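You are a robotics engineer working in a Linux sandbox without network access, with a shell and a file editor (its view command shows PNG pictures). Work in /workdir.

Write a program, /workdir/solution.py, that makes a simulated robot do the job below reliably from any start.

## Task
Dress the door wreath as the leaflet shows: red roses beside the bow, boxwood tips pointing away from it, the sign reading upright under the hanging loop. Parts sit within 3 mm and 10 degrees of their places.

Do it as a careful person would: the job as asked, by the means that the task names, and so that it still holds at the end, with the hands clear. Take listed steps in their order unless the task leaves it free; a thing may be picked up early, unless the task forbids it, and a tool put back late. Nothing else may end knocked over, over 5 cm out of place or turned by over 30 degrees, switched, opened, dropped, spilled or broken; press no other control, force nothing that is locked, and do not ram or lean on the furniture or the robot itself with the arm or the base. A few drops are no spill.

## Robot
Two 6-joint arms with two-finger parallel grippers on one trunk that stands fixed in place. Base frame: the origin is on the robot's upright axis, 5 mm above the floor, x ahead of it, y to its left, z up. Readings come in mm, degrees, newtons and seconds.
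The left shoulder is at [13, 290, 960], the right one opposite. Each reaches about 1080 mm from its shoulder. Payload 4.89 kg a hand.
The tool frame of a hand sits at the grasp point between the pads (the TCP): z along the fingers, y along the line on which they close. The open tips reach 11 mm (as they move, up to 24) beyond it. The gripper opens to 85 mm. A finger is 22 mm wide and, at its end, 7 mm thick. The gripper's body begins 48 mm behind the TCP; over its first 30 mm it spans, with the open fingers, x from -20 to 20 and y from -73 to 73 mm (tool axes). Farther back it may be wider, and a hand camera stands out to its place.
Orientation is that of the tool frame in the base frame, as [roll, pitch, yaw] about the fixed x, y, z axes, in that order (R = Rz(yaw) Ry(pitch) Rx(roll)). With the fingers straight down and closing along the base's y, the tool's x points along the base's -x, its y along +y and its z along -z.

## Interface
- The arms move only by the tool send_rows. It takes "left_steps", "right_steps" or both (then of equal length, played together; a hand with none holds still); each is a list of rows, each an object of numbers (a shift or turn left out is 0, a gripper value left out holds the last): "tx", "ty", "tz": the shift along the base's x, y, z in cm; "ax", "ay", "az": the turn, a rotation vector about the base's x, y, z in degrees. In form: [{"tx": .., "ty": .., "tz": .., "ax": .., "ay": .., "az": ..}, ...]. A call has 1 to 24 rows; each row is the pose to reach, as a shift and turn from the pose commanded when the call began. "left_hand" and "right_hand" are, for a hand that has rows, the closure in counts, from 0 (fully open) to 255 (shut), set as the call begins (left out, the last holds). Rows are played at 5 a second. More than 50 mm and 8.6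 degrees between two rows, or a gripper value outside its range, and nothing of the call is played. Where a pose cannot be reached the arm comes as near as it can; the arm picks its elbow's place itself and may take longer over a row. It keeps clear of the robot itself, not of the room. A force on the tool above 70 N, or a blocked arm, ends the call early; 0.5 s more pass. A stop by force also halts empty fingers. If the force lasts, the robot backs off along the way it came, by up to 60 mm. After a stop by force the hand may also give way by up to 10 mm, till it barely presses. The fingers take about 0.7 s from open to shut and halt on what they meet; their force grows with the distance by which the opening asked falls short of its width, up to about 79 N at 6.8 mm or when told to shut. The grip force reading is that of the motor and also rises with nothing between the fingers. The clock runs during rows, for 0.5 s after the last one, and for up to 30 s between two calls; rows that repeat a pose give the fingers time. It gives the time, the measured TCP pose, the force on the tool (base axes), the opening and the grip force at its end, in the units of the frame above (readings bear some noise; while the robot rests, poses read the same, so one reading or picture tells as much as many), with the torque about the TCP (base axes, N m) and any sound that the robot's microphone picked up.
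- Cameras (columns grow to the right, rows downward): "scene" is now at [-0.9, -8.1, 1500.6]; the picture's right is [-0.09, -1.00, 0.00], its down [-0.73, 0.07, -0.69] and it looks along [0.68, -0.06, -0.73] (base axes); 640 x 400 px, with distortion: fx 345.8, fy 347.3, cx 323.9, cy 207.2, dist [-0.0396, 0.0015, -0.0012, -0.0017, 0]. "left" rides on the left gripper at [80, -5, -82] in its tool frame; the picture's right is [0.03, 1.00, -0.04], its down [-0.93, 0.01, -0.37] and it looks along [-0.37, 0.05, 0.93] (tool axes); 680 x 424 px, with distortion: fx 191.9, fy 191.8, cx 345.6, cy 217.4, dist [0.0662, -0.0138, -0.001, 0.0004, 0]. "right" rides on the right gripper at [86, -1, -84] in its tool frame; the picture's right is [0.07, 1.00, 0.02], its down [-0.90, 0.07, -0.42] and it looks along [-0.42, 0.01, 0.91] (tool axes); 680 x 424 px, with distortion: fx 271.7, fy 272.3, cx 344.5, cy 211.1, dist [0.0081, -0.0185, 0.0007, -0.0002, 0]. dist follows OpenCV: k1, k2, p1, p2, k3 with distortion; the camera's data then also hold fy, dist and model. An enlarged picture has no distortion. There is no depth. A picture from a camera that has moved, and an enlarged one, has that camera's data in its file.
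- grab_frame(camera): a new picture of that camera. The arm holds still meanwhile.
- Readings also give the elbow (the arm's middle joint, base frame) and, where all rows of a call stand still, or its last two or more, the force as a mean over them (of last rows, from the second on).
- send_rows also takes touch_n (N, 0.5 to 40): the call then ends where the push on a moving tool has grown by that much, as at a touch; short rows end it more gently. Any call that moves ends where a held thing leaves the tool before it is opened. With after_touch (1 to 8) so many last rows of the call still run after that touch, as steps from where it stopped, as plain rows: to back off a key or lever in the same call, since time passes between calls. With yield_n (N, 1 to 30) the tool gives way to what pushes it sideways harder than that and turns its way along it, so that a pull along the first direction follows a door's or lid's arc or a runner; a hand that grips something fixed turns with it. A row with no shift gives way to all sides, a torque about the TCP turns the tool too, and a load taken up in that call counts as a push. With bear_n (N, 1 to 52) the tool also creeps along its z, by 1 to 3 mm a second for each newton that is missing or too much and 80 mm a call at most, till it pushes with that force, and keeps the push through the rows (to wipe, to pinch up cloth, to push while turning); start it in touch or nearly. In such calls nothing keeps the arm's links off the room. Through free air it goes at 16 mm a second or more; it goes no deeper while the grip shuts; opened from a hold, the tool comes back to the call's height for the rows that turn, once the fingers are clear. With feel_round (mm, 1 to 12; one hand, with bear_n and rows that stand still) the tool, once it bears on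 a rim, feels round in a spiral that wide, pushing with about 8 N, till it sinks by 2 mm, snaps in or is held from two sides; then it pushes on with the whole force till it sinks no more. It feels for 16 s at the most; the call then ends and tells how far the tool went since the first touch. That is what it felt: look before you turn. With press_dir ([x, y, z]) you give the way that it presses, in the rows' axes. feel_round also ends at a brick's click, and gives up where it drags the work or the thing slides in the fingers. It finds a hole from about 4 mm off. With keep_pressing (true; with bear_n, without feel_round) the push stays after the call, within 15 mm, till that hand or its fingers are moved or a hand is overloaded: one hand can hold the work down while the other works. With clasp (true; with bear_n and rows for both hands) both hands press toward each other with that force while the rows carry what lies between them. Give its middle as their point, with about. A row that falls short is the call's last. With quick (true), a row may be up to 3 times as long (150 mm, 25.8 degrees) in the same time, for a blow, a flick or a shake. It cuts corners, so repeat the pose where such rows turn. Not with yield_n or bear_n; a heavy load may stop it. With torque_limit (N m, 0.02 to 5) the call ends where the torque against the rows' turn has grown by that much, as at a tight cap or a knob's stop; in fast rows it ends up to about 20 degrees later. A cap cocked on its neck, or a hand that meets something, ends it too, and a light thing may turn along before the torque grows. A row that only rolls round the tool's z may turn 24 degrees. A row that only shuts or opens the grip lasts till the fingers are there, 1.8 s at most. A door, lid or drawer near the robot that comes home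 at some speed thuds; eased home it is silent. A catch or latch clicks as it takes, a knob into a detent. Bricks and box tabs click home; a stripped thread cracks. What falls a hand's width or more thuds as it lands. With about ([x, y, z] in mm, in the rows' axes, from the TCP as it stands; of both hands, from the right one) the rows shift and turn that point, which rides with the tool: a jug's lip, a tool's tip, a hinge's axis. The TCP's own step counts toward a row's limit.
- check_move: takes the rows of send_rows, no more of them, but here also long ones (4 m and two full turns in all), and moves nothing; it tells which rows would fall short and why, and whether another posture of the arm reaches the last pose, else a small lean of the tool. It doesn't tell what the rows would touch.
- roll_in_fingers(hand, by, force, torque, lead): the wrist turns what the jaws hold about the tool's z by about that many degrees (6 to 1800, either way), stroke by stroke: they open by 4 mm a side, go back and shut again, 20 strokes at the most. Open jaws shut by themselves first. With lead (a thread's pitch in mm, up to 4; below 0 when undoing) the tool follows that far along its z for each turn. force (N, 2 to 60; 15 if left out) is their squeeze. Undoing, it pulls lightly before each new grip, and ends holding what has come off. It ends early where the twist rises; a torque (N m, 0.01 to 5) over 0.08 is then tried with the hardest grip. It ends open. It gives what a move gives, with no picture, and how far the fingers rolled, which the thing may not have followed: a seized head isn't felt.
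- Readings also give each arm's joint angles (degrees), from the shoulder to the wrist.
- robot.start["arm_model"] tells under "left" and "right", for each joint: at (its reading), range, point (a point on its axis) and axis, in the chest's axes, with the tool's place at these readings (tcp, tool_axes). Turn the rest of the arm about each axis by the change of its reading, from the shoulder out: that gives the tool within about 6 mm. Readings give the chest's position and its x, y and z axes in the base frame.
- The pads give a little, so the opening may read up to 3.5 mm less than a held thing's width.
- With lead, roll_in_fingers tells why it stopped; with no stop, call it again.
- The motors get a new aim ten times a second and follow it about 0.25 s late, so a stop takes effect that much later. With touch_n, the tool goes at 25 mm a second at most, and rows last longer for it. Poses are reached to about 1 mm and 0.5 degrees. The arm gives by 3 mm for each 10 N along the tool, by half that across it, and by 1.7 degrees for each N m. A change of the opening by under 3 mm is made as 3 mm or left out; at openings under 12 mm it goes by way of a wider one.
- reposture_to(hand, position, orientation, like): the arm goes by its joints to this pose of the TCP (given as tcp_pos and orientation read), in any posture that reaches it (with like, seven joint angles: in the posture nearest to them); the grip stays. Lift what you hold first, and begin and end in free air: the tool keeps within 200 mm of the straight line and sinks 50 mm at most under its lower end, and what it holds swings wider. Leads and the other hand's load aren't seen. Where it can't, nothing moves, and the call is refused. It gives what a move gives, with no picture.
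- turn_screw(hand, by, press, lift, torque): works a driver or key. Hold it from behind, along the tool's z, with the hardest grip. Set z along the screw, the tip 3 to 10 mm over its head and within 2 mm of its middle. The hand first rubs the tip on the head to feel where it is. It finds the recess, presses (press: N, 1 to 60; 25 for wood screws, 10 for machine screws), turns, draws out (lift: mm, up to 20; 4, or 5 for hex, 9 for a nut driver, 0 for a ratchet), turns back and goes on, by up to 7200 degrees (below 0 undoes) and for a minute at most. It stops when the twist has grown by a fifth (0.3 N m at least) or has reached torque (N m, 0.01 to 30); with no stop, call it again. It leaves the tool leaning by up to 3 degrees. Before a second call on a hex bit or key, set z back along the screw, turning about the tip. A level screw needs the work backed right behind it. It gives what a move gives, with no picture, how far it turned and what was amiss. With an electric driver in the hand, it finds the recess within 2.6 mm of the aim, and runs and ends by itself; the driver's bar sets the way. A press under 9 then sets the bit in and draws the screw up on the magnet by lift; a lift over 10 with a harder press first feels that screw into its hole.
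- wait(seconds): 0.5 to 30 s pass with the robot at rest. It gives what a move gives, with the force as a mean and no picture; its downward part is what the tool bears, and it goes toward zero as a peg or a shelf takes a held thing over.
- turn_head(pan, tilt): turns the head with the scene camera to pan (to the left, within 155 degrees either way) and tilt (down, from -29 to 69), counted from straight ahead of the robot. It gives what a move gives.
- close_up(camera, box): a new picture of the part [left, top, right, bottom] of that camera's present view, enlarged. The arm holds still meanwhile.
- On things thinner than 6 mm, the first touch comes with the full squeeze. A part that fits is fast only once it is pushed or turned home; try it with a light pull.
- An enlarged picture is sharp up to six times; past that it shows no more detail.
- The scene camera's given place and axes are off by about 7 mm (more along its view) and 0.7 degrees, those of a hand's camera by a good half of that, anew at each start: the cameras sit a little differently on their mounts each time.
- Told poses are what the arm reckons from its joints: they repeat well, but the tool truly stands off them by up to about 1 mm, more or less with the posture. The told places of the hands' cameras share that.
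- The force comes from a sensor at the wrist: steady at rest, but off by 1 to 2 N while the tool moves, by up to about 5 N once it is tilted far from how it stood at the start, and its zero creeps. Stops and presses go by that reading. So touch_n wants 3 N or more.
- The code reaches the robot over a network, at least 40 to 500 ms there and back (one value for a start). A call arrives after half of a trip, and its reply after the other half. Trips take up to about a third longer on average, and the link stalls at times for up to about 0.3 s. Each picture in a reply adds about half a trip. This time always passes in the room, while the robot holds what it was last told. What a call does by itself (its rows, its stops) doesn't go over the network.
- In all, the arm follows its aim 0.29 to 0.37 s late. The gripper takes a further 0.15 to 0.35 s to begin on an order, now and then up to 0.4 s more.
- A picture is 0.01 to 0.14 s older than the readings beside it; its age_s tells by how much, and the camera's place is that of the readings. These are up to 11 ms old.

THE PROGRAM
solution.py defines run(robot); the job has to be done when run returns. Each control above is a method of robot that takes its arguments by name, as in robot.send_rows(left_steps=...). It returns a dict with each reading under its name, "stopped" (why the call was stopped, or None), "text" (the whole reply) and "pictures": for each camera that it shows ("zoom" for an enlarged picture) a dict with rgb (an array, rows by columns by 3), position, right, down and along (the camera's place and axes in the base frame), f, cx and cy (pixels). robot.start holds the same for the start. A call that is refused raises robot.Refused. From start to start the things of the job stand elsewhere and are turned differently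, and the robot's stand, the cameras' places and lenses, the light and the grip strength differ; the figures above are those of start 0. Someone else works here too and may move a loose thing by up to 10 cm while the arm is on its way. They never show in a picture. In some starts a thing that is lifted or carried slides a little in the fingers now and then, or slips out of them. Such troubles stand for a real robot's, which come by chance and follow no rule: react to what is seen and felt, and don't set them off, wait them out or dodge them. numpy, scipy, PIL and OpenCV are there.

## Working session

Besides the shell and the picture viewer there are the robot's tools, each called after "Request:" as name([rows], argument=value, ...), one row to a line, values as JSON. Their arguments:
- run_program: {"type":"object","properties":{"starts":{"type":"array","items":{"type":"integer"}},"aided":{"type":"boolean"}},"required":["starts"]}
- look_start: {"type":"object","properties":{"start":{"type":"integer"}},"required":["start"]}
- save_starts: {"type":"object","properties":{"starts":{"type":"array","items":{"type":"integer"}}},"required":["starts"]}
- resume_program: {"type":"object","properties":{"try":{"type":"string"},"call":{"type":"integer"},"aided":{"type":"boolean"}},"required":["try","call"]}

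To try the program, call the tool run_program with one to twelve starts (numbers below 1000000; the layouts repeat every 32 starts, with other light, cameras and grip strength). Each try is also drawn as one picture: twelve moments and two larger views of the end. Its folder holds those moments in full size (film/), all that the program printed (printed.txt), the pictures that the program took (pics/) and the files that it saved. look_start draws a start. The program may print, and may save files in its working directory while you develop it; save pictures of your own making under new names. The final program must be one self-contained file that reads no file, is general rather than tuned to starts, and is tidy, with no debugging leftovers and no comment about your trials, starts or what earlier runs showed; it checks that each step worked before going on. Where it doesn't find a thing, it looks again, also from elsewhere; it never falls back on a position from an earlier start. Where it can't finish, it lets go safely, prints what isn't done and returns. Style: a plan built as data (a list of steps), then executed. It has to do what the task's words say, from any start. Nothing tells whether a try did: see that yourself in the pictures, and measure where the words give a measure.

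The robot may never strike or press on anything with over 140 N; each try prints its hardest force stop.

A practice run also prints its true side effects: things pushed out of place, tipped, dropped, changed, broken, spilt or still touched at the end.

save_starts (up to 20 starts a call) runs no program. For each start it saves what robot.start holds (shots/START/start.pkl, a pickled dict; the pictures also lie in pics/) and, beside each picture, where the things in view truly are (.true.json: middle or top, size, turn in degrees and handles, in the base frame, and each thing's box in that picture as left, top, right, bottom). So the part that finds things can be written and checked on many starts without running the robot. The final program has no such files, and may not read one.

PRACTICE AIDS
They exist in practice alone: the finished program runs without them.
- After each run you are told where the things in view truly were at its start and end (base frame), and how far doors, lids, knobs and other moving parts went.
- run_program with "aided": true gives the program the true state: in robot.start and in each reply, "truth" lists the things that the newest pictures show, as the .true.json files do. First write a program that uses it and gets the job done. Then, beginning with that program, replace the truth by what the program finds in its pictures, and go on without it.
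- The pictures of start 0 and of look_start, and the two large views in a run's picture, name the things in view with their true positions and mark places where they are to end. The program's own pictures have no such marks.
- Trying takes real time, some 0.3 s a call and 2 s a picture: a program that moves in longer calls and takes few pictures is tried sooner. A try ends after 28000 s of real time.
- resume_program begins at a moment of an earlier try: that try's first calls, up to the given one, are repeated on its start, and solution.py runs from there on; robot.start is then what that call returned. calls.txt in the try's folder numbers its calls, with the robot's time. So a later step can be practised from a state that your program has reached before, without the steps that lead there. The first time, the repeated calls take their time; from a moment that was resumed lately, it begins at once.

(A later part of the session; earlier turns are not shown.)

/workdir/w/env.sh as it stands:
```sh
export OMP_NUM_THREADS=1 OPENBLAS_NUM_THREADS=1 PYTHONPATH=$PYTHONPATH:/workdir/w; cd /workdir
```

```bash
. /workdir/w/env.sh; cat w/src/c_parts.py
```

```text
# ------------------------------------------------------------------------------------ the parts


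def turned(*profile, sides=16):
    """The corners of a solid of revolution about z, from (radius, height) pairs."""
    ring = direction((np.arange(sides) + 0.5) * 360 / sides, 90)
    return np.vstack([ring * radius + UP * height for radius, height in profile])


def block(xs, ys, zs):
    return np.array(list(product(xs, ys, zs)), float)


def stem(sides):
    radius = STEM_WIDTH / 2 / np.cos(np.pi / sides)
    return "wood", turned((radius, 0), (radius, 2 - STEM_LENGTH), (0.62 * radius, -STEM_LENGTH),
                          sides=sides)


def rose_pieces():
    return [("plain", turned((15.8, 0), (15.8, 1.2))), ("body", turned((15.5, 1.2), (17, 14))),
            ("curled", turned((17, 14), (14, 17), (4, 20))), stem(16)]


def berry_pieces():
    return [("body", turned((10, 2.5), (12.4, 6), (12.4, 9), (11.3, 16), (2.5, 22.5))),
            ("dark", turned((8.5, 0), (9.2, 2.5))), stem(16)]


def boxwood_pieces():
    sections = [(-21.5, -12, 12, 9, 17), (-9.5, -18, 21, 3, 20), (25, -22, 20, 1, 26),
                (33, -5, 3, 5, 14)]
    leaves = [(x, y * wide, z) for x, right, left, low, top in sections for y in (right, left)
              for wide, z in ((0.8 + x / 200, low), (1, 0.57 * top), (0.58, top))]
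    collar = turned((6, -29.5), (6, -21), sides=10)[:, ::-1] + 7.5 * UP
    return [("body", np.array(leaves)), ("wood", collar),
            ("dark", block((-27, 7), (-5.5, 5.5), (0, 3))), stem(4)]


def bow_pieces():
    loop = [(7, 11), (20, 17), (33, 24), (39, 21.5), (40.5, 12), (39, 2), (33, 0), (20, 4), (7, 9)]
    edges = [block([x], (-6 - 0.26 * x, 6 + 0.26 * x), [z]) for x, z in loop]
    half = [np.vstack(pair) for pair in zip(edges, edges[1:])]
    half.append(np.array([(1.5, -11, 4), (9, -8, 4), (35.5, -34.5, 3), (21, -44, 3)]))
    knot = np.vstack([block((-7.5, 7.5), (-8, 8), (2, 17.5)), block((-5, 5), (-10.5, 10.5), (2, 17.5)),
                      block((-5, 5), (-8, 8), (0, 19.5))])
    return [("body", knot), *[("body", piece * (side, 1, 1)) for piece in half for side in (1, -1)],
            stem(4)]


def sign_pieces():
    half = np.array([-0.5, 0.5])
    return [("body", block(SIGN_LENGTH * half, SIGN_WIDTH * half, (0, SIGN_THICKNESS)))]


@dataclass(frozen=True)
class Pinch:
    """A way to take a part: the point between the pads, the axis along which they close, the
    part's width there, how far past the point the fingertips may go (best first), a cost, and a
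    level of the part that they should stay above."""
    point: tuple
    axis: int
    width: float
    depths: tuple
    cost: float = 0.0
    floor: float = -np.inf


@dataclass(frozen=True)
class Kind:
    colour: str
    pieces: callable
    pinches: list
    middle: tuple = (0, 0, 10)
    round: bool = False
    soft: bool = False
    topples: bool = False
    gaps: float = 2.0
    least_cover: float = 0.7
    upright_share: float = 0.98


ROSE = dict(pieces=rose_pieces, pinches=[Pinch((0, 0, 10), 1, 33.5, (7, 4, 1))], round=True,
            soft=True, least_cover=0.82)
KINDS = {
    "red": Kind("red", **ROSE),
    "cream": Kind("cream", **ROSE),
    "berry": Kind("red", berry_pieces, [Pinch((0, 0, 10), 1, 25.5, (8, 5.5, 3))], round=True,
                  gaps=8.0, upright_share=0.94),
    "boxwood": Kind("leaf", boxwood_pieces, [
        Pinch((6, 0, 10), 1, 46.5, (8, 5, 2)), Pinch((16, 0, 10), 1, 47, (8, 5, 2), 0.7),
        Pinch((1.5, 0, 9), 0, 63, (7, 4), 3),
        *[Pinch((21, y, 12), 2, 25, (8, 4), 6) for y in (-8, 8)]], middle=(7, 0, 11.5)),
    "bow": Kind("red", bow_pieces, [
        Pinch((0, 0, 12), 1, 21, (6.5, 4.5, 2.5), floor=4.5),
        *[Pinch((x, 0, 12), 2, 24, (4, 0), 5) for x in (-30, 30)]],
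        middle=(0, -6, 10), soft=True, topples=True),
    "sign": Kind("paint", sign_pieces, [
        Pinch((x, 0, 4), 1, SIGN_WIDTH, (6, 4, 2), (x / 25) ** 2) for x in range(-48, 49, 12)],
        middle=(0, 0, 4), upright_share=0.99),
}


class Shape:
    """A kind of part at the kit's scale, as convex pieces. The origin is the point that comes to
    lie on the frame (the root of a pick's stem), and z points up from there."""

    def __init__(self, name, scale):
        self.name, self.kind, self.scale = name, KINDS[name], scale
        self.pieces = [(material, scale * corners) for material, corners in self.kind.pieces()]
        self.corners = np.vstack([corners for _, corners in self.pieces])
        self.middle = scale * np.array(self.kind.middle)
        self.radius = norm(self.corners - self.middle).max()

    def bodies(self, where):
        return [carry(where, corners) for _, corners in self.pieces]

    def balls(self, where):
        """Small balls (x, y, z, radius) spread over the part."""
        ends = self.corners[np.argmax(self.corners @ block(*[(-1, 0, 1)] * 3).T, axis=0)]
        ends = np.unique(np.round(ends / 8), axis=0) * 8
        points = np.vstack([ends, (ends[:, :1] * (0.5, 0, 0))[abs(ends[:, 0]) > 60], self.middle])
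        return np.column_stack([carry(where, points), np.full(len(points), 7.0)])

    def layer(self, shot, density):
        """How much each pixel looks like the part's body."""
        colours = shot.colours
        if self.name == "sign":
            return cv2.morphologyEx(cv2.medianBlur(colours["paint"], 3 if density < 1.5 else 5),
                                    cv2.MORPH_CLOSE, disc(min(13 * density, 30)))
        if self.name == "boxwood":
            return np.maximum(colours["leaf"], 0.7 * colours["dark"])
        return colours[self.kind.colour]

    def blobs(self, shot, density):
        """Patches of the part's colour, with their gaps filled."""
        return cv2.morphologyEx(shot.colours[self.kind.colour], cv2.MORPH_CLOSE,
                                disc(min(self.kind.gaps * density, 25)))


def climb(merit, steps, tries):
    """Maximise a function near zero; the rows of steps span the first trials."""
    simplex = np.vstack([np.zeros(len(steps)), np.eye(len(steps))])
    best = minimize(lambda v: -merit(v @ steps), simplex[0], method="Nelder-Mead", options={
        "initial_simplex": simplex, "maxfev": tries, "xatol": 0.02, "fatol": np.inf})
    return -best.fun, best.x @ steps


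class Match:
    """Scores poses of a shape by drawing it over the colours of several pictures, each cut down
    to the surroundings of some points. With squash, the shape is that much narrower along y."""
    MATERIALS = (None, "body", "curled", "plain", "wood", "dark")
    # Which of a pose's turns (about x, y, z) and shifts (along x, y, z) may change.
    LOOSE, PINCHED, UPRIGHT, FLAT = [0, 1, 2, 3, 4, 5], [1, 2, 3, 4, 5], [2, 3, 4, 5], [2, 3, 4]

    def __init__(self, shape, shots, around, margin, density=1.2, body_weight=1.0, squash=1.0):
        self.shape, self.density, self.body_weight = shape, density, body_weight
        ends = np.cumsum([0] + [len(corners) for _, corners in shape.pieces])
        self.spans = [(self.MATERIALS.index(material), slice(a, b))
                      for (material, _), a, b in zip(shape.pieces, ends, ends[1:])]
        self.middles = np.array([corners.mean(0) for _, corners in shape.pieces])
        self.views = [self.cut(shot, np.atleast_2d(around), margin, squash) for shot in shots]

    def cut(self, shot, around, margin, squash):
        density = shot.pixels_per_mm(around.mean(0))
        zoom = self.density / density
        pixels = zoom * np.clip(shot.project(around), 0, shot.size)
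        corner = pixels.min(0) - margin * self.density
        size = (np.ptp(pixels, axis=0) + 2 * margin * self.density).astype(int)
        cut = np.column_stack([zoom * np.eye(2), -corner])
        lens = np.vstack([np.column_stack([np.diag(shot.focal), shot.middle]), UP])
        matrix = np.vstack([cut, UP]) @ lens @ inv(shot.pose)[:3] * (1, squash, 1, 1)

        def crop(layer, outside=0.0):
            layer = cv2.GaussianBlur(layer.astype(np.float32), (0, 0), max(0.3 / zoom, 0.7))
            return cv2.warpAffine(layer, cut, size.tolist(), borderValue=outside)

        colours = shot.colours
        dark = np.maximum.reduce([colours[name] for name in ("dark", "paint", "leaf")])
        body, wood, dark = (2 * crop(layer) - 1
                            for layer in (self.shape.layer(shot, density), colours["wood"], dark))
        stale = crop(shot.unchanged)
        body, wood, dark = (layer - stale * np.maximum(layer + 0.3, 0) for layer in (body, wood, dark))
        wood -= 1.1 * np.maximum(cv2.morphologyEx(wood, cv2.MORPH_OPEN, disc(7.5 * self.density)), 0)
        inner = cv2.erode((body > 0).astype(np.float32), disc(2 * self.density))
        grain = cv2.GaussianBlur(crop(shot.grain) * inner, (0, 0), 1.5 * self.density)
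        grain /= cv2.GaussianBlur(inner, (0, 0), 1.5 * self.density) + 1e-3
        curl = 0.5 * inner * (2 * ramp(grain, 0.01, 0.035) - 1)
        gains = self.body_weight * np.array([0 * body, body, body + curl, body - curl, wood, dark])
        gains[self.MATERIALS.index("wood")] = wood
        gains = (gains - crop(shot.screened) * np.minimum(gains, 0)) * (1 - crop(shot.hidden, 1.0))
        return matrix, gains, np.arange(body.size).reshape(body.shape)

    def draw(self, where, view, drift=0.0):
        """For each pixel, the offset of its material's layer among the gains."""
        matrix, _, cells = view
        matrix = matrix @ where
        points = self.shape.corners @ matrix[:, :3].T + matrix[:, 3]
        pixels = points[:, :2] / np.maximum(points[:, 2:], 5) + (drift * self.density, 0)
        pixels = (16 * pixels).astype(np.int32)
        canvas = np.zeros(cells.shape, np.int32)
        for piece in np.argsort(-self.middles @ matrix[2, :3]):
            material, span = self.spans[piece]
            cv2.fillConvexPoly(canvas, cv2.convexHull(pixels[span]), material * cells.size,
                               cv2.LINE_8, 4)
        return canvas

    def score(self, where, drift=0.0):
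        return sum(view[1].take(self.draw(where, view, drift) + view[2]).sum() for view in self.views)

    def agreement(self, where, drift=0.0, material=None):
        """For each picture: how much of the drawn shape (or of one material) has the right
        colour, and how much of a band round it has the body's colour too."""
        result = []
        for view in self.views:
            _, gains, cells = view
            canvas = self.draw(where, view, drift)
            inside = canvas == self.MATERIALS.index(material) * cells.size if material else canvas > 0
            near, far = (cv2.dilate(inside.astype(np.uint8), disc(r * self.density)) for r in (2, 5))
            result.append([np.sum(values > 0.01) / max(np.sum(abs(values) > 0.01), 1)
                           for values in (gains.take(canvas + cells)[inside], gains[1][far > near])])
        return np.array(result).T

    def refine(self, where, reach=1.0, tries=200, free=LOOSE):
        """The best pose near a given one: (score, pose)."""
        pivot, angle = pose(at=self.shape.middle), min(15, 600 / self.shape.radius)
        free = [axis for axis in free if axis != 2 or not self.shape.kind.round]
        steps = reach * np.diag([angle] * 3 + [4] * 3)[free]
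        before, after = where @ pivot, inv(pivot)
        score, v = climb(lambda v: self.score(before @ nudge(v) @ after), steps, tries)
        return score, before @ nudge(v) @ after

    def settle(self, where):
        """Polish a pose; one that looks as good upright is taken to be upright."""
        for reach in (-0.4, 0.2):
            score, where = self.refine(where, reach)
        level = righted(where @ pose(at=self.shape.middle)) @ pose(at=-self.shape.middle)
        level_score, level = self.refine(level, 0.4, free=self.UPRIGHT)
        return level if level_score > self.shape.kind.upright_share * score else where

    def search(self, middle):
        """The best pose, however it is turned, with the middle near a point: (score, pose)."""
        is_round = self.shape.kind.round
        ups = direction(137.5 * np.arange(100), np.degrees(np.arccos(np.linspace(1, -1, 100))))
        axes = rot("ZY", np.column_stack([heading(ups), angle_between(ups, UP)]))
        if not is_round:
            axes = (axes[:, None] @ rot("z", np.arange(0, 360, 20))).reshape(-1, 3, 3)
        found = []
        for spacing in (40, 65):
            poses = pose(axes, middle) @ pose(at=-self.shape.middle)
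            poses = poses[np.argsort([-self.score(where) for where in poses])]
            enough = len(found) + (8 if is_round else 24)
            while len(poses) and len(found) < enough:
                found.append(self.refine(poses[0], tries=110))
                apart = (angle_between(poses[0, :3, 2], poses[:, :3, 2]) if is_round
                         else norm(turn_between(poses[0], poses)))
                poses = poses[apart > spacing]
            found.sort(key=itemgetter(0))
            middle = carry(found[-1][1], self.shape.middle)
        found = [self.refine(where, 0.7) for _, where in found[-5:]]
        return max(found, key=itemgetter(0))


def common_view(shots, layers, points):
    """The least value that the pictures show at each point, and how many of them see it."""
    values = np.array([shot.sample(np.where(shot.hidden, np.inf, layer).astype(np.float32), points,
                                   outside=np.inf) for shot, layer in zip(shots, layers)])
    count = np.isfinite(values).sum(0)
    return np.where(count > 0, values.min(0), 0), count


def disc_mean(layer, outer, inner=-1.0):
    steps = np.arange(-int(outer), int(outer) + 1)
    radius = norm(grid(steps, steps))
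    kernel = ((radius <= outer) & (radius > inner)).astype(np.float32)
    return cv2.filter2D(layer.astype(np.float32), -1, kernel / kernel.sum())


def table_map(shots, layers, frame, heights, cell):
    """(points, values): what pictures agree on at some heights over the table round the frame."""
    steps = np.arange(-600, 601, cell)
    points = grid(steps, steps, frame.scale * np.array(heights)) + (*frame.middle[:2], frame.table)
    values, count = common_view(shots, layers, points)
    return points, values * np.minimum(0.1 + 0.45 * count, 1)


def spot_picks(shape, shots, frame):
    """Points where overview pictures seem to show this kind of pick, the likeliest first."""
    cell = 4.0
    layers = [shape.blobs(shot, shot.local_density(frame.table)) for shot in shots]
    points, values = table_map(shots, layers, frame, (14, 25, 36), cell)
    inner, clear = shape.scale / cell * np.array(
        {"bow": (36, 54), "boxwood": (18, 40), "berry": (10, 18)}.get(shape.name, (15, 24)))
    score = disc_mean(values, inner) - 0.9 * disc_mean(values, clear + 3, clear)
    score *= (2.0 if shape.name == "bow" else 1.0) * ramp(norm((points - frame.middle)[..., :2]), 800, 450)
    found = []
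    while len(found) < 5 and score.max() > 0.25:
        found.append(points[np.unravel_index(np.argmax(score), score.shape)])
        score[norm((points - found[-1])[..., :2]) < clear * cell] = 0
    return [pose(at=point - shape.middle) for point in found]


def spot_sign(shape, shots, frame):
    """Rough poses, either way round, of long dark green patches in overview pictures."""
    layers = [shape.layer(shot, shot.local_density(frame.table)) for shot in shots]
    points, values = table_map(shots, layers, frame, [RAIL_HEIGHT], 3.0)
    mask = cv2.morphologyEx((values[..., 0] > 0.4).astype(np.uint8), cv2.MORPH_CLOSE, disc(4))
    mask = cv2.morphologyEx(mask, cv2.MORPH_OPEN, disc(2))
    _, labels, boxes, _ = cv2.connectedComponentsWithStats(cv2.dilate(mask, disc(4)))
    found = []
    for label in 1 + np.argsort(-boxes[1:, 4])[:3]:
        patch = points[(labels == label) & (mask > 0), 0]
        along = np.linalg.svd(patch - patch.mean(0), full_matrices=False)[2][0]
        if 120 < np.ptp(patch @ along) < 300:
            found.append(pose(rot("z", heading(along)), patch.mean(0) - shape.middle))
    return found


def locate_pick(shape, shots, guess, table):
    """The pose of a pick that close pictures show near a guess, or None."""
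    steps = np.arange(-60, 61, 3.0)
    near = carry(guess, shape.middle)
    points = grid(steps, steps, np.arange(2, CLUTTER_HEIGHT + 10, 3.0)) + (*near[:2], table)
    layers = [shape.blobs(shot, shot.pixels_per_mm(near)) for shot in shots]
    values, count = common_view(shots, layers, points)
    solid = values * (count >= len(shots) - 1)
    heap = ndimage.gaussian_filter(solid, shape.radius / 8, mode="constant")
    heap *= ramp(norm((points - near)[..., :2]), 110, 10)
    middle = points[np.unravel_index(np.argmax(heap), heap.shape)]
    weights = solid * (norm(points - middle) < 0.8 * shape.radius)
    if weights.sum() < 12:
        return None
    middle = np.tensordot(weights, points, 3) / weights.sum()
    match = Match(shape, shots, middle, shape.radius + 18)
    where = match.settle(match.search(middle)[1])
    cover, spill = match.agreement(where)
    log("locate", shape.name, where[:3, 3], angle_between(where[:3, 2], UP), 100 * cover, 100 * spill)
    cover = np.sort(cover)[-3:]
    fits = cover.mean() > shape.kind.least_cover and cover.min() > 0.5 and spill.mean() < 0.42
    return where if fits else None


def lettering(shape, shot, where):
    """How well the light and dark along the sign fit its letters, from -1 to 1."""
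    along = np.arange(-96.0, 96.1, 0.5)
    ink = np.sum([band(along, a - 0.7, a + 0.7, b - 0.7, b + 0.7) for a, b in LETTERS], axis=0)
    points = carry(where, shape.scale * grid(along, np.arange(-9, 10), [SIGN_THICKNESS])[:, :, 0])
    seen = (shot.sees(points) & (shot.sample(shot.screened, points) == 0)).all(1)
    light = shot.sample(shot.smooth[..., 0], points).max(1)[seen]
    return np.corrcoef(light, ink[seen])[0, 1] if seen.sum() > 120 else 0.0


def locate_sign(shape, shots, guess):
    """The pose of the sign near a guess, with x in its reading direction, or None."""
    match = Match(shape, shots, carry(guess, shape.corners), 45, density=0.7)
    where = match.refine(match.refine(guess, 3.0, free=Match.UPRIGHT)[1], -1.0)[1]
    match = Match(shape, shots, carry(where, shape.corners), 10, density=1.6)
    where = match.settle(where)
    cover, spill = match.agreement(where)
    reverse = where @ pose(rot("z", 180))
    lead = np.mean([lettering(shape, shot, where) - lettering(shape, shot, reverse) for shot in shots])
    log("sign", where[:3, 3], heading(where[:3, 0]), angle_between(where[:3, 2], UP), 100 * cover, 100 * spill, lead * 100)
    if cover.min() < 0.72 or spill.mean() > 0.3 or not abs(lead) > 0.1:
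        return None
    return where if lead > 0 else reverse


def align_sign(shape, shot, where, free):
    """The sign's pose near a given one, by its outline and its letters in a picture, or None."""
    match = Match(shape, [shot], carry(where, shape.corners), 30, density=2)
    for reach in (1.0, -0.4):
        area, where = match.refine(where, reach, free=free)

    def merit(trial):
        return match.score(trial) / max(area, 1) + 0.2 * lettering(shape, shot, trial)

    where = max(where @ pose(at=np.arange(-15, 16)[:, None] * (1, 0, 0)), key=merit)
    for reach in (1.0, -0.4):
        steps = reach * np.diag([0, 1, 0.5, 1, 1, 1])[free]
        where = where @ nudge(climb(lambda v: merit(where @ nudge(v)), steps, 200)[1])
    log("letters", match.agreement(where)[0, 0] * 100, lettering(shape, shot, where) * 100)
    fits = match.agreement(where)[0, 0] > 0.4 and lettering(shape, shot, where) > 0.6
    return where if fits else None


def frame_under_sign(shape, shot, frame):
    """The frame, moved to where a picture shows the sign that lies on it, or None."""
    was = frame.seat(SIGN_SEAT)
    for guess in spot_sign(shape, [shot], frame):
        twist = (heading(guess[:3, 0]) - heading(was[:3, 0]) + 90) % 180 - 90
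        where = pose(rot("z", twist) @ was[:3, :3], (*guess[:2, 3], was[2, 3]))
        where = align_sign(shape, shot, where, Match.FLAT)
        if where is not None:
            return Frame(where @ inv(was) @ frame.pose, frame.scale)
    return None


def stem_line(shape, shot, where):
    """Find a stem near its expected line, by its colour and its two straight edges. Gives the
    direction across it, rows of (depth, sideways offset, weight), and the depth of its end."""
    root, down = where[:3, 3], -where[:3, 2]
    across = unit(np.cross(down, root - shot.pose[:3, 3]))
    depths, sides = np.arange(1, 20, 0.25), np.arange(-14, 14.01, 0.1)
    points = root + grid(depths, sides) @ [down, across]
    wood = shot.sample(shot.colours["wood"] * (1 - shot.unchanged), points)
    shade = np.log(shot.sample(shot.smooth, points) + 8)
    edge = np.sqrt(norm(ndimage.gaussian_filter(shade, (1.5, 1.5, 0), order=(0, 1, 0))))

    def flanks(layer, cells):
        return np.roll(layer, cells, 1), np.roll(layer, -cells, 1)

    half = round(5 * np.ptp(shape.bodies(where)[-1] @ across))
    inside = ndimage.uniform_filter1d(wood, 2 * half + 1) ** 2
    pairs = [np.multiply(*flanks(edge + 0.05, cells)) for cells in range(half - 3, half + 4)]
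    evidence = inside * np.max(pairs, axis=0)
    rows = np.flatnonzero(depths < shape.scale * STEM_LENGTH - 2.5)
    lines = grid(np.arange(-45, 46), np.arange(-3, 3.01, 0.07)).reshape(-1, 2)
    columns = len(sides) // 2 + lines[:, :1] + lines[:, 1:] * (depths[rows] - 7)
    found = ndimage.map_coordinates(evidence, np.broadcast_arrays(rows, columns), order=1)
    best = np.argmax(found.sum(1))
    offsets = sides[0] + 0.1 * columns[best]
    tip = wood[:, abs(sides - offsets[-1]) < 1.2].mean(1)
    return (across, np.column_stack([depths[rows], offsets, ramp(found[best], 0.02, 0.06)]),
            depths[np.argmax(np.cumsum((tip - 0.5) * (depths > 8)))])


def align_stem(shape, sides, where, squash):
    """Lay a held pick's stem onto its middle line in the side views, which may all be off by the
    same drift. Gives the pose and how many of the views agree with it."""
    for _ in range(2):
        seen = np.diag([1, squash, 1, 1]) @ where
        across, rows, ends = map(np.array, zip(*[stem_line(shape, shot, seen) for shot in sides]))
        depths, offsets, weights = rows.T
        x, y = (across @ seen[:3, :2]).T

        def misses(v):
            return (v[0] * y - v[1] * x) * np.radians(depths) + v[2] * x + v[3] * y + v[4] - offsets

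        v = least_squares(lambda v: np.append(misses(v) * weights, v * (0.03, 0.03, 0.1, 0.1, 0.1)),
                          np.zeros(5), loss="soft_l1", f_scale=0.3).x
        rise = np.clip(shape.scale * STEM_LENGTH - np.median(ends), -3, 3)
        where = where @ nudge(np.r_[v[:2], 0, v[2:4], rise])
    return where, np.sum(np.sum(weights * (abs(misses(v)) < 0.8), axis=0) > 4)


def pick_in_hand(shape, own, sides, guess, squash):
    """The pose of a held pick in the tool's frame, or None. The pictures (one by the hand's own
    camera, several from the side while it rolled) have their poses in that frame."""
    pivot = pose(at=shape.middle)
    around = carry(guess, shape.middle), shape.radius + 15
    match = Match(shape, [own, *sides], *around, density=1.6, body_weight=0.4, squash=squash)
    leans = [np.eye(3), *turn(25 * np.vstack([np.eye(3), -np.eye(3)]))]
    found = [match.refine(guess @ pivot @ pose(lean) @ inv(pivot), tries=130) for lean in leans]
    score, where = match.refine(max(found, key=itemgetter(0))[1], 0.7)
    other_score, other = match.search(carry(where, shape.middle))
    if other_score > 1.02 * score:
        where = other
    for reach in (-0.5, 0.2):
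        _, where = match.refine(where, reach)
    cover = match.agreement(where)[0]
    where, agreeing = align_stem(shape, sides, where, squash)
    log("in hand", (inv(guess) @ where)[:3, 3], turn_between(guess, where), 100 * cover, agreeing)
    return where if np.median(cover) > 0.6 and agreeing >= 3 else None
```

```bash
. /workdir/w/env.sh; w/skim '01[67]*'; w/lg 017_start50 1050 1200 | head -40; cat w/lint.py
```

```text
== 016_start56: | 172  bow is no longer where it was seen | 246:f17 | 577  boxwood is no longer where it was seen | 791:f8 | 792  fingers met something boxwood | 870:f10 878:f11 886:f11 893:f12 900:f12 945:f11 952:f11 960:f13 966:f11 973:f12 | 993  boxwood another way | 
== 016_start69: | 867  berry another way | 907:f6 | 911  berry another way | | 941  berry is no longer where it was seen | 
== 016_start71: | 748  boxwood another way | 
== 016_start79: | 143  STEP frame is not where it was | | 151  STEP frame is not where it was | 
== 016_start91: | 246  bow another way | | 487  red another way | | 1131  fingers met something berry | | 1185  berry another way | 1473:f11 1480:f11 
== 016_start95: | 644  boxwood another way | | 871  berry another way | 
== 017_start34: 1025:f9 | 1030  cream another way | 
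== 017_start50: 117:f11 126:f13 578:f16 586:f15 594:f15 603:f13 611:f16 | 935  stopped the held thing left the tool; [[554 -510 838]] | | 945  SETBACK stopped in row 10 (right hand): the held thing left the tool; the commanded pose is now the measured one | 1044:f16 1052:f16 1060:f16 1068:f16 1074:f16 1112:f13 1121:f12 1129:f15 1138:f13 1146:f15 | 1170  boxwood another way | 1245:f15 1252:f15 1259:f15 1267:f15 1275:f14 | 1290  stopped the held thing left the tool; [[471 -449 860]] | | 1293  boxwood slipped out of the fingers | | 1371  boxwood another way | | 1459  boxwood another way | 1532:f13 1540:f12 1549:f12 1559:f6 
== 017_start51: 735:f6 
== 017_start54: 
== 017_start96: | 369  red another way | | 909  fingers met something berry | | 956  berry another way | | 1035  berry another way | 
1052 s168 feel [0 0.4 16.4] [-0.7 0.1 0.7] the force on the tool changed
1060 s168 feel [0.6 -0.1 16.1] [-0.7 0.1 1] the force on the tool changed
1068 s168 feel [-0.7 0.6 16.3] [-0.2 -0.1 0.7] the force on the tool changed
1074 s168 feel [0 0.4 16.2] [-0.3 -0.6 0.8] the force on the tool changed
1093 s174 in hand [6 0 -0.7] [-0.4 -1.3 0.1] [89 95 93 94 91] 4
1093 s174 true held [-0.6 -0.2 -1] tilt 0.2 0 -2.7
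1093 s174 seating upper right boxwood 0 0.3
1106 s175 seat [0.1 -0.4 0] 0 1 [0.1 -0.4 0]
1112 s175 feel [-0.4 -0.2 12.8] [-0.8 -0.6 0.7] the force on the tool changed
1121 s175 feel [0.5 -0.8 11.9] [-0.7 -0.7 -0.2] the force on the tool changed
1129 s175 feel [-0.3 -0.3 15.2] [-0.7 -0.1 0.6] the force on the tool changed
1138 s175 feel [0.2 0.6 12.9] [0.5 1.1 0.9] the force on the tool changed
1146 s175 feel [0 0.6 15.1] [-0.7 -0.1 0.7] the force on the tool changed
1150 s175 rest 7.3 [-287 -21.2 7] tilt 2 lean 1.7
1166 s175 feel [-0.3 -0.3 -0.4] [-1 -0.1 0.4] None
1170 s175 SETBACK the boxwood has to be taken another way
1170 s175 guess boxwood [416 -168 768]
1186 s179 locate boxwood [420 -166 756] 28.1 [81 93 86 89] [4.9 8.2 4.3 9]
1186 s179 true found [0.5 0.5 1.8] tilt 28.1 26 -0.8
1186 s179 grasp right 2.6 [1.9 6.6 0.1 0.7 2] tilt 13 hold 12 50 63 True [0 0]
1195 s180 hover [-0.4 -0.2 0] 90 90
import ast,sys,builtins,collections
src=open(sys.argv[1]).read(); T=ast.parse(src); D=collections.defaultdict(list); final='development only' not in src
for c in ast.walk(T):
    for n in getattr(c,'body',[]) if isinstance(getattr(c,'body',None),list) else []:
        if isinstance(n,ast.FunctionDef):
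            m=isinstance(c,ast.ClassDef) and not any(getattr(d,'id','')=='staticmethod' for d in n.decorator_list)
            D[(c.name,False) if n.name=='__init__' else (n.name,isinstance(c,ast.ClassDef))].append((n,m))
for c in ast.walk(T):
    if isinstance(c,ast.Call):
        k=(c.func.id,False) if isinstance(c.func,ast.Name) else (getattr(c.func,'attr',None),True)
        if k in D and not any(isinstance(a,ast.Starred) for a in c.args) and getattr(getattr(c.func,'value',0),'id','') not in('np','cv2'):
            def ok(n,m):
                A=[a.arg for a in n.args.args][m:]; K=[w.arg for w in c.keywords]
                return (len(c.args)<=len(A) or n.args.vararg) and (n.args.kwarg or all(w is None or w in A[len(c.args):]+[a.arg for a in n.args.kwonlyargs] for w in K)) and (None in K or all(a in K for a in A[len(c.args):len(A)-len(n.args.defaults)]))
            if not any(ok(*d) for d in D[k]): print('BAD CALL',c.lineno,k[0])
import symtable
top=symtable.symtable(src,'s','exec'); G={s.get_name() for s in top.get_symbols() if s.is_assigned() or s.is_imported() or s.is_namespace()}|set(dir(builtins))
def walk(t):
    for s in t.get_symbols():
        if s.is_global() and s.is_referenced() and s.get_name() not in G: print('UNDEFINED',s.get_name(),t.get_name())
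    for c in t.get_children(): walk(c)
walk(top)
stores={n.attr for n in ast.walk(T) if isinstance(n,ast.Attribute) and isinstance(n.ctx,ast.Store)}|{k for k,_ in D}|{n.id for n in ast.walk(T) if isinstance(n,ast.Name) and isinstance(n.ctx,ast.Store)}
for n in ast.walk(T):
    if isinstance(n,ast.Attribute) and (getattr(n.value,'id',None) or getattr(n.value,'attr','')) in('self','arms','grasp','shot','match','frame','kind','job','room','planner','relief') and n.attr not in stores: print('NO ATTR',n.lineno,n.attr)
used={n.id for n in ast.walk(T) if isinstance(n,ast.Name) and isinstance(n.ctx,ast.Load)}|{n.attr for n in ast.walk(T) if isinstance(n,ast.Attribute) and isinstance(n.ctx,ast.Load)}|{n.value for n in ast.walk(T) if isinstance(n,ast.Constant) and isinstance(n.value,str)}
if final:
    print('unused',sorted((G-set(dir(builtins))|{k for k,_ in D})-used-{'run'}))
    for f in ast.walk(T):
        if isinstance(f,ast.FunctionDef):
            N=[n for n in ast.walk(f) if isinstance(n,ast.Name)]; u={n.id for n in N if isinstance(n.ctx,ast.Store)}-{n.id for n in N if isinstance(n.ctx,ast.Load)}-{'_'}
            if u: print('unused local',f.name,u)
    print('long lines',[i+1 for i,l in enumerate(src.split('\n')) if len(l)>100])
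```

```bash
. /workdir/w/env.sh; w/lg 016_start56 790 1120 'true|seat|feel|grasp|grip|in hand' | cut -c1-150; echo; w/lg 016_start91 1430 1500 'true|seat|feel|grasp|grip|in hand' | cut -c1-150; echo;  w/lg 017_start50 80 150 'true|seat|feel|grasp|grip|in hand' | cut -c1-150; echo; w/lg 017_start50 1490 1580 'true|seat|feel|grasp|grip|in hand|sits' | cut -c1-150
```

```text
791 s142 feel [-6.7 7.7 8] [0.8 1.5 2.6] the force on the tool changed
807 s146 true found [0 -0.1 0] tilt 92 90 0.2
807 s146 grasp left 14.2 [5.8 3.7 0 8.5 2] tilt 33.5 hold 60 67 80 True [5.9 70]
824 s147 feel [0.1 0 -0.3] [-0.1 0.3 0.8] None
826 s147 grip 67 67 18.5 [0.3 0.5 1]
846 s153 in hand [-0.2 -0.8 -0.7] [1.2 2.4 -2.3] [79 96 74 83 87] 3
846 s153 true held [0.2 0.5 -0.2] tilt 58 58 1.4
846 s153 seating upper left boxwood 6.5 58
863 s154 seat [-0.2 -0.5 0] 0 1 [-0.2 -0.5 0]
870 s154 feel [0.1 -0.4 9.8] [-0.5 -1.4 -0.8] the force on the tool changed
878 s154 feel [-0.7 0.5 10.7] [-1.3 -2.1 -0.1] the force on the tool changed
886 s154 feel [0.6 -0.3 11.2] [0.1 -1.6 -0.6] the force on the tool changed
893 s154 feel [0.2 -0.8 11.5] [0.1 -2.3 0.4] the force on the tool changed
900 s154 feel [-0.2 0.4 12] [-0.7 -1.3 -0.3] the force on the tool changed
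921 s160 in hand [0.5 0 0.3] [0.1 -0.2 -0.5] [79 96 75 83 86] 3
921 s160 true held [0 0.4 0.3] tilt 58 58 1.7
921 s160 seating upper left boxwood 6.6 58
938 s161 seat [0.3 -0.4 0] 0.3 2 [-0.4 -0.4 0]
945 s161 feel [0 -0.2 11] [0 -1.5 0] the force on the tool changed
952 s161 feel [-0.7 -0.3 11.2] [-1.1 -1.7 0.1] the force on the tool changed
960 s161 feel [0.7 -0.2 13] [-0.4 -1.3 -0.6] the force on the tool changed
966 s161 feel [0.5 -1 10.8] [-0.8 -1.9 -0.6] the force on the tool changed
973 s161 feel [0.2 1.1 12.1] [-0.3 -1.1 -0.2] the force on the tool changed
989 s161 feel [-0.2 -0.2 -0.2] [-0.7 -0.9 0.7] None
1005 s165 true found [0.3 0.2 0.1] tilt 40.1 36 -1.1
1005 s165 grasp right 5.3 [5.3 1.4 1 0 2] tilt 18.7 hold 0 49.2 62 True [0 0]
1024 s166 feel [0.2 0.1 0.3] [-0.1 0.2 0.2] None
1026 s166 grip 49.2 55 18.1 [0.3 0.3 1.2]
1043 s172 in hand [-1.1 4.1 -0.1] [-18.2 2.4 -0.1] [85 95 93 90 74] 4
1043 s172 true held [0.3 -1.8 -0.3] tilt 18.3 18 0.5
1043 s172 seating upper left boxwood 3.7 18.4
1056 s173 seat [-0.6 -0.7 0] 0 1 [-0.6 -0.7 0]
1061 s173 feel [0 0.2 0.2] [-0.5 1.4 1.2] None
1095 s180 true found [-1 -0.7 -0.2] tilt 0 0 
1095 s180 grasp right 0.3 [0 9.2 0 0.3 2] tilt 0 hold 0 27 40 True [49.5 49.5]
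1109 s181 feel [0 -0.2 0.3] [0.1 0 0.7] None
1111 s181 grip 27 27.6 18.4 [0.1 0.3 0.6]

1431 s212 feel [0.4 0.7 -0.6] [0.1 -2.9 -2] None
1435 s212 grip 34.1 22.8 33.3 [0.6 -2.9 -2.2]
1459 s218 in hand [0.3 -3 -0.5] [6.8 -3.3 12.3] [92 96 83 91 91] 4
1459 s218 true held [0.8 0.6 0.4] tilt 52 53 
1459 s218 seating right cream rose 7.7 52
1466 s219 seat [-0.7 0.5 0] 0 1 [-0.7 0.5 0]
1473 s219 feel [0.1 -0.2 11] [0.3 -3.9 -1.1] the force on the tool changed
1480 s219 feel [-0.1 0.4 11.2] [0.7 -3.4 -1.7] the force on the tool changed
1489 s219 feel [-0.3 0.2 -0.2] [0.1 -3.2 -1.6] None

87 s20 true found [0 0.1 -0.8] tilt 0 0 -0.1
87 s20 grasp right 0 [0 7.2 0 0 2] tilt 0 hold 0 33.5 46.5 True [0 0]
99 s21 feel [0 0.2 0.6] [0 0.2 0.8] None
102 s21 grip 33.5 33.9 17.4 [-0.1 -0.1 0.9]
105 s22 true held [1.2 -0.7 -0.1] tilt 1.1 0 -0.4
105 s22 seating sign 0 1.1
110 s23 seat [-0.2 0.2 0] 0 8 [0 0 0]
117 s23 feel [0.3 -0.5 11.3] [-0.4 -0.4 -0.3] the force on the tool changed
126 s23 feel [0.2 -0.1 13.3] [-0.4 -0.8 0.9] the force on the tool changed
134 s23 feel [0.6 -0.4 0.9] [0.3 0.8 1.5] None

1493 s216 feel [0.1 -0.6 -0.3] [-0.6 -0.5 0.4] None
1496 s216 grip 50 50 18.7 [-1 -0.3 0.9]
1518 s222 in hand [-0.8 -0.1 -0.7] [-1.2 0.5 0] [89 91 93 94 94] 4
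1518 s222 true held [-0.3 0.6 -1.1] tilt 1.3 1 -0.4
1518 s222 seating upper right boxwood 0.1 1.3
1526 s223 seat [-0.9 -1.6 0] 0 1 [-0.9 -1.6 0]
1532 s223 feel [-0.1 -0.3 12.9] [-0.4 0 0.2] the force on the tool changed
1540 s223 feel [0.3 -1.1 11.7] [-0.3 -0.6 0.2] the force on the tool changed
1549 s223 feel [-0.3 0.6 11.9] [-1 0.2 0.2] the force on the tool changed
1559 s223 feel [-0.1 -0.3 6.1] [-0.5 0 1] the force on the tool changed
1578 s226 sits upper right boxwood [-0.8 0.3 2] 0.2 100 [81 81 83]
```

```bash
. /workdir/w/env.sh; cat w/src/b_vision.py
```

```text
# ------------------------------------------------------------------------------------ pictures


@dataclass
class Tint:
    """How a camera renders the grey table, and how warm the plywood looks beside it."""
    grey: tuple = (1.0, 1.0, 1.0)
    wood: float = 0.2


def ramp(value, none, full):
    return np.clip((value - none) / (full - none), 0, 1)


def band(value, a, b, c, d):
    return np.minimum(ramp(value, a, b), ramp(value, d, c))


class Shot:
    """A picture with its camera's pose and lens."""

    def __init__(self, camera, data, correction=np.eye(4), tint=Tint()):
        self.camera, self.rgb, self.tint = camera, np.asarray(data["rgb"], np.uint8), tint
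        axes = np.column_stack([data["right"], data["down"], data["along"]])
        self.told = pose(Rotation.from_matrix(axes).as_matrix(), data["position"])
        self.pose = self.told @ correction
        self.focal = np.array([data["f"], data.get("fy", data["f"])], float)
        self.middle = np.array([data["cx"], data["cy"]], float)
        self.bulge = np.asarray(data.get("dist", (0, 0)), float)[:2]
        self.size = np.array(self.rgb.shape[1::-1])
        self.hidden = np.zeros(self.rgb.shape[:2], np.uint8)
        self.screened = self.unchanged = np.zeros_like(self.hidden)

    def project(self, points):
        local = (np.asarray(points, float) - self.pose[:3, 3]) @ self.pose[:3, :3]
        flat = local[..., :2] / np.maximum(local[..., 2:], 1.0)
        if self.bulge.any():
            r2 = np.minimum(np.sum(flat * flat, -1, keepdims=True), 4.0)
            flat = flat * (1 + self.bulge[0] * r2 + self.bulge[1] * r2 * r2)
        return flat * self.focal + self.middle

    def rays(self, pixels):
        flat = (np.asarray(pixels, float) - self.middle) / self.focal
        return unit(np.concatenate([flat, np.ones_like(flat[..., :1])], -1) @ self.pose[:3, :3].T)

    def on_level(self, pixels, height):
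        rays = self.rays(pixels)
        return self.pose[:3, 3] + rays * (height - self.pose[2, 3]) / np.minimum(rays[..., 2:], -1e-3)

    def pixels_per_mm(self, point):
        return self.focal[0] / max((point - self.pose[:3, 3]) @ self.pose[:3, 2], 1.0)

    def sample(self, layer, points, outside=0):
        """The values of a picture-sized layer at the pixels where points appear."""
        u, v = np.moveaxis(np.rint(self.project(points)).astype(np.int64), -1, 0)
        inside = (u >= 0) & (v >= 0) & (u < self.size[0]) & (v < self.size[1])
        values = layer[v * inside, u * inside]
        values[~inside] = outside
        return values

    def sees(self, points):
        return self.sample(self.hidden, points, outside=1) == 0

    def outline(self, points):
        return cv2.convexHull(np.rint(np.clip(self.project(points), -2e4, 2e4)).astype(np.int32))

    def covered(self, bodies, margin=0.0):
        """A mask of the pixels within so many mm of convex bodies, each given by its corners."""
        mask = np.zeros_like(self.hidden)
        for corners in bodies:
            if ((corners - self.pose[:3, 3]) @ self.pose[:3, 2]).min() > 1:
                outline = self.outline(corners)
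                rim = min(2 * margin * self.pixels_per_mm(corners.mean(0)), 200)
                cv2.fillConvexPoly(mask, outline, 1)
                cv2.polylines(mask, [outline], True, 1, int(rim) + 1)
        return mask

    def hide(self, bodies, margin=0.0):
        """Mark the pixels that convex bodies cover as telling nothing."""
        self.hidden |= self.covered(bodies, margin)

    def hide_horizon(self):
        """Hide the pixels that see the table too flat to tell much."""
        rays = self.rays(grid(*map(np.arange, self.size)))
        self.hidden |= (angle_between(rays, -UP).T > 56).astype(np.uint8)

    def local_density(self, level):
        """Pixels per mm in the middle of the picture, for things at this height."""
        return self.pixels_per_mm(self.on_level(self.size / 2, level))

    def compare(self, backdrop):
        """Note which pixels look as in an earlier picture from the same place."""
        ratio = np.log((self.smooth + 8) / (backdrop.smooth + 8))
        self.unchanged = ramp(abs(ratio - np.median(ratio, (0, 1))).max(2), 0.16, 0.08)

    @cached_property
    def smooth(self):
        return cv2.GaussianBlur((self.rgb / self.tint.grey).astype(np.float32), (0, 0), 0.9)

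    @cached_property
    def warmth(self):
        red, blue = self.smooth[..., 0], self.smooth[..., 2]
        return (red - blue) / (red + blue + 12)

    @cached_property
    def colours(self):
        """For each material, how much each pixel looks like it, from 0 to 1."""
        hue, saturation, value = cv2.split(cv2.cvtColor(self.smooth, cv2.COLOR_RGB2HSV))
        hue, vivid = (hue + 90) % 360 - 90, saturation * value / (value + 8)
        light, woodiness = value / np.median(value), self.warmth / self.tint.wood
        tan = band(hue, 12, 20, 55, 68)
        return {
            "red": band(hue - 6 * ramp(vivid, 0.55, 0.68), -52, -36, 10, 17) * ramp(vivid, 0.2, 0.36),
            "leaf": band(hue, 60, 75, 122, 135) * ramp(vivid, 0.1, 0.24),
            "cream": (band(hue, 5, 18, 58, 75) * ramp(self.warmth, 0.02, 0.045)
                      * ramp(woodiness, 0.88, 0.68) * ramp(light, 0.2, 0.4)),
            "wood": tan * ramp(woodiness, 0.55, 0.85),
            "paint": band(hue, 108, 124, 175, 190) * ramp(vivid, 0.04, 0.1) * ramp(light, 1.3, 1.0),
            "felt": band(hue, 180, 195, 245, 265) * ramp(vivid, 0.04, 0.1),
            "dark": ramp(light, 0.36, 0.2),
            "grey": ramp(vivid, 0.085, 0.05) * ramp(light, 0.2, 0.36),
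        }

    def floor(self, table):
        """A mask of the wooden floor: wood that spreads wider than anything on the table."""
        wide = 36 * self.local_density(table)
        wood = cv2.morphologyEx((self.colours["wood"] > 0.3).astype(np.uint8), cv2.MORPH_CLOSE, disc(2))
        core = cv2.distanceTransform(wood * (1 - self.hidden), cv2.DIST_L2, 5) > wide
        return wood * (cv2.distanceTransform((~core).astype(np.uint8), cv2.DIST_L2, 5) < 1.15 * wide)

    @cached_property
    def grain(self):
        """The strength of fine detail round each pixel."""
        shade = np.log(self.smooth.max(2) + 12)
        return abs(shade - cv2.GaussianBlur(shade, (0, 0), 2.5))


def triangulate(origins, rays):
    """The points nearest to bundles of rays (the views along the first axis)."""
    across = np.eye(3) - rays[..., :, None] * rays[..., None, :]
    origins = origins.reshape((len(origins),) + (1,) * (rays.ndim - 2) + (3, 1))
    return np.linalg.solve(across.sum(0) + 1e-9 * np.eye(3), (across @ origins).sum(0))[..., 0]


# ------------------------------------------------------------------------------------ the frame


class Frame:
    """The wreath frame: origin in the middle of its top face, y toward the hanging loop."""

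    def __init__(self, where, scale):
        self.pose, self.scale = where, scale

    @property
    def middle(self):
        return self.pose[:3, 3]

    @property
    def table(self):
        return self.pose[2, 3] - FRAME_HEIGHT * self.scale

    def seat(self, seat):
        return self.pose @ pose(rot("z", seat.turn), self.scale * hole_pattern([seat])[0])


def hole_pattern(seats):
    return np.array([seat.radius * direction(seat.angle, 90) for seat in seats]).reshape(-1, 3)


def find_ring(shot, around, reach, scale=1.0):
    """The most ring-like patch of plywood around a point: (score, middle)."""
    cell = 4.0
    steps = np.arange(-reach - 160, reach + 160, cell)
    points = grid(steps, steps, [0])[:, :, 0] + around
    seen = shot.sees(points).astype(np.float32)
    warm = np.clip(shot.sample(shot.warmth, points), -0.05, 0.2) * seen
    offsets = grid(np.arange(-160, 161, cell), np.arange(-160, 161, cell))
    radius, sector = norm(offsets) / scale, (heading(offsets) % 360) // 45

    def mean_over(mask):
        kernel = (mask / mask.sum()).astype(np.float32)
        share = cv2.filter2D(seen, -1, kernel, borderType=cv2.BORDER_CONSTANT)
        total = cv2.filter2D(warm, -1, kernel, borderType=cv2.BORDER_CONSTANT)
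        return np.where(share > 0.4, total / np.maximum(share, 0.4), np.nan)

    score = 0
    for s in range(8):
        wood, inside, outside = (mean_over((sector == s) & (radius > a) & (radius < b))
                                 for a, b in [(92, 124), (50, 78), (138, 150)])
        score = score + np.clip(np.nan_to_num(wood - np.maximum(inside, outside)), -0.03, 0.15) / 8
    score = cv2.GaussianBlur(score, (0, 0), 1.5)
    best = np.unravel_index(np.argmax(score), score.shape)
    return score[best], points[best]


def find_holes(shot, height):
    """The pixels of the dark spots that plywood surrounds."""
    density = shot.local_density(height)
    wood = shot.smooth[..., 0] - 0.7 * shot.smooth[..., 2]
    size = 2 * int(8 * density) + 1
    around = cv2.morphologyEx(wood, cv2.MORPH_CLOSE, np.ones((size, size), np.uint8))
    count, labels, boxes, _ = cv2.connectedComponentsWithStats(
        (wood < 0.55 * around).astype(np.uint8))
    found = []
    for label, (x, y, w, h, area) in enumerate(boxes):
        if (not 6 < area / density ** 2 < 160 or area < 5 or min(x, y) < 5
                or x + w > shot.size[0] - 5 or y + h > shot.size[1] - 5):
            continue
        window = np.s_[y - 4:y + h + 4, x - 4:x + w + 4]
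        spot = (labels[window] == label).astype(np.uint8)
        core = cv2.dilate(spot, disc(2))
        rim = cv2.dilate(spot, disc(4)) > core
        level = np.median(wood[window][rim])
        if (np.median(shot.warmth[window][rim]) < 0.06 or shot.hidden[window].any()
                or np.percentile(wood[window][rim], 4) < 0.7 * level):
            continue
        weight = np.clip((0.8 - wood[window] / level) / 0.45, 0, 1) * core
        if weight.sum() > 2:
            found.append(np.array(ndimage.center_of_mass(weight))[::-1] + (x - 4, y - 4))
    return np.array(found).reshape(-1, 2)


def match_holes(shot, height, seats, scales=(0.85, 1.18)):
    """Lay the pattern of open holes over those seen: (frame, seat numbers, pixels) or None."""
    pixels = find_holes(shot, height)
    if min(len(pixels), len(seats)) < 5:
        return None
    points, pattern = shot.on_level(pixels, height), hole_pattern(seats)
    seen, model = points[:, 0] + 1j * points[:, 1], pattern[:, 0] + 1j * pattern[:, 1]
    i, j, a, b = np.array([pair + slots for pair in zip(*np.triu_indices(len(seen), 1))
                           for slots in product(range(len(model)), repeat=2)
                           if abs(model[slots[0]] - model[slots[1]]) > 90]).T
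    factor = (seen[i] - seen[j]) / (model[a] - model[b])
    fair = (abs(factor) > scales[0]) & (abs(factor) < scales[1])
    if not fair.any():
        return None
    laid = seen[i[fair], None] + factor[fair, None] * (model - model[a[fair], None])
    gaps = abs(laid[:, :, None] - seen)
    gaps = gaps[np.argmin(np.minimum(gaps.min(2), 3.5).sum(1))]
    numbers = np.flatnonzero(gaps.min(1) < 3.0)
    if len(numbers) < 5:
        return None
    spots = gaps.argmin(1)[numbers]
    return Frame(*planar_fit(pattern[numbers], points[spots], scaled=True)), numbers, pixels[spots]


def follow_holes(shot, frame, seats, slack=5.0):
    """The frame, moved onto the open holes that show near their expected places, and where each
    of these holes was seen."""
    seen = shot.on_level(find_holes(shot, frame.middle[2]), frame.middle[2])
    pattern = frame.scale * hole_pattern(seats)
    if not len(seen) or not len(pattern):
        return frame, {}
    misses = seen - carry(frame.pose, pattern)[:, None]
    numbers = np.flatnonzero(norm(misses).min(1) < slack)
    if not len(numbers):
        return frame, {}
    spots = norm(misses).argmin(1)[numbers]
    if norm(np.ptp(pattern[numbers], axis=0)) > 35:
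        where, _ = planar_fit(pattern[numbers], seen[spots])
    else:
        where = shifted(frame.pose, misses[numbers, spots].mean(0))
    return Frame(where, frame.scale), {seats[n]: seen[spot] for n, spot in zip(numbers, spots)}


def measure_tint(shots, frame):
    """A camera's tint, from its untinted pictures of the bare frame."""
    def colours(radii, height):
        ring = direction(np.arange(0, 360, 5), 90)
        points = carry(frame.pose, frame.scale * np.vstack([r * ring + height * UP for r in radii]))
        return np.vstack([shot.sample(shot.smooth, points)[shot.sees(points)] for shot in shots])

    table = colours((15, 30, 45), -FRAME_HEIGHT) + 1
    grey = np.median(table / table[:, 1:2], axis=0)
    red, _, blue = (colours((96, 120), 0) / grey).T
    return Tint(grey, np.median((red - blue) / (red + blue + 12)))


def adjust_cameras(sightings, frame):
    """Solve for how each hand camera truly sits, from (shot, hole numbers, pixels) triples.
    Gives (corrections, frame, mean miss in mm)."""
    pattern = hole_pattern(HOLES)

    def unpack(v):
        return ({"left": nudge(v[:6]), "right": nudge(v[6:12])},
                Frame(pose(rot("z", v[18]), v[15:18]), v[19] / 100))

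    def misses(v):
        corrections, frame = unpack(v)
        out = [v[:12] * np.tile([0.4, 0.4, 0.4, 0.04, 0.04, 0.02], 2), 0.5 * v[12:15]]
        for shot, numbers, pixels in sightings:
            holes = carry(frame.pose, frame.scale * pattern[numbers]) + SIDE[shot.camera] * v[12:15]
            local = carry(inv(shot.told @ corrections[shot.camera]), holes)
            out.append((local[:, :2] - (pixels - shot.middle) / shot.focal * local[:, 2:]).ravel())
        return np.concatenate(out)

    start = np.r_[np.zeros(15), frame.middle, heading(frame.pose[:3, 0]), 100 * frame.scale]
    solved = least_squares(misses, least_squares(misses, start).x, loss="soft_l1", f_scale=0.4)
    return (*unpack(solved.x), np.mean(abs(solved.fun[15:])))


def find_stand(first, second, table):
    """The leaning sheet that two pictures show above the table: (pose, half width, length).
    The pose's origin is the middle of the sheet's foot, y runs up the sheet, z is its normal."""
    sift = cv2.SIFT_create(contrastThreshold=0.02)
    (spots_a, marks_a), (spots_b, marks_b) = (
        sift.detectAndCompute(cv2.cvtColor(shot.rgb, cv2.COLOR_RGB2GRAY), 1 - shot.hidden)
        for shot in (first, second))
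    if min(len(spots_a), len(spots_b)) < 30:
        return None
    pairs = [best for best, runner_up in cv2.BFMatcher().knnMatch(marks_a, marks_b, k=2)
             if best.distance < 0.8 * runner_up.distance]
    pixels_a = np.array([spots_a[pair.queryIdx].pt for pair in pairs]).reshape(-1, 2)
    pixels_b = np.array([spots_b[pair.trainIdx].pt for pair in pairs]).reshape(-1, 2)
    points = triangulate(np.array([first.pose[:3, 3], second.pose[:3, 3]]),
                         np.array([first.rays(pixels_a), second.rays(pixels_b)]))
    points = points[(norm(first.project(points) - pixels_a) < 3)
                    & (points[:, 2] > table + CLUTTER_HEIGHT) & (points[:, 2] < table + 320)]
    if len(points) < 30:
        return None
    a, b, c = points[np.random.default_rng(0).integers(len(points), size=(3, 400))]
    normals = unit(np.cross(b - a, c - a))
    close = abs(points @ normals.T - np.sum(a * normals, 1)) < 5
    points = points[close[:, np.argmax(close.sum(0) * (norm(normals[:, :2]) > 0.5))]]
    if len(points) < 30:
        return None
    normal = np.linalg.svd(points - points.mean(0), full_matrices=False)[2][2]
    normal *= np.sign(normal[2])
    across = unit(np.cross(UP, normal))
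    sheet = pose(np.column_stack([across, np.cross(normal, across), normal]), points.mean(0))
    local = np.sort(carry(inv(sheet), points), axis=0)
    low, high = local[1], local[-2]
    foot = (table - sheet[2, 3]) / sheet[2, 1]
    return (sheet @ pose(at=[(low[0] + high[0]) / 2, foot, 0]),
            max((high[0] - low[0]) / 2 + 25, 215), max(high[1] - foot + 25, 310))
```

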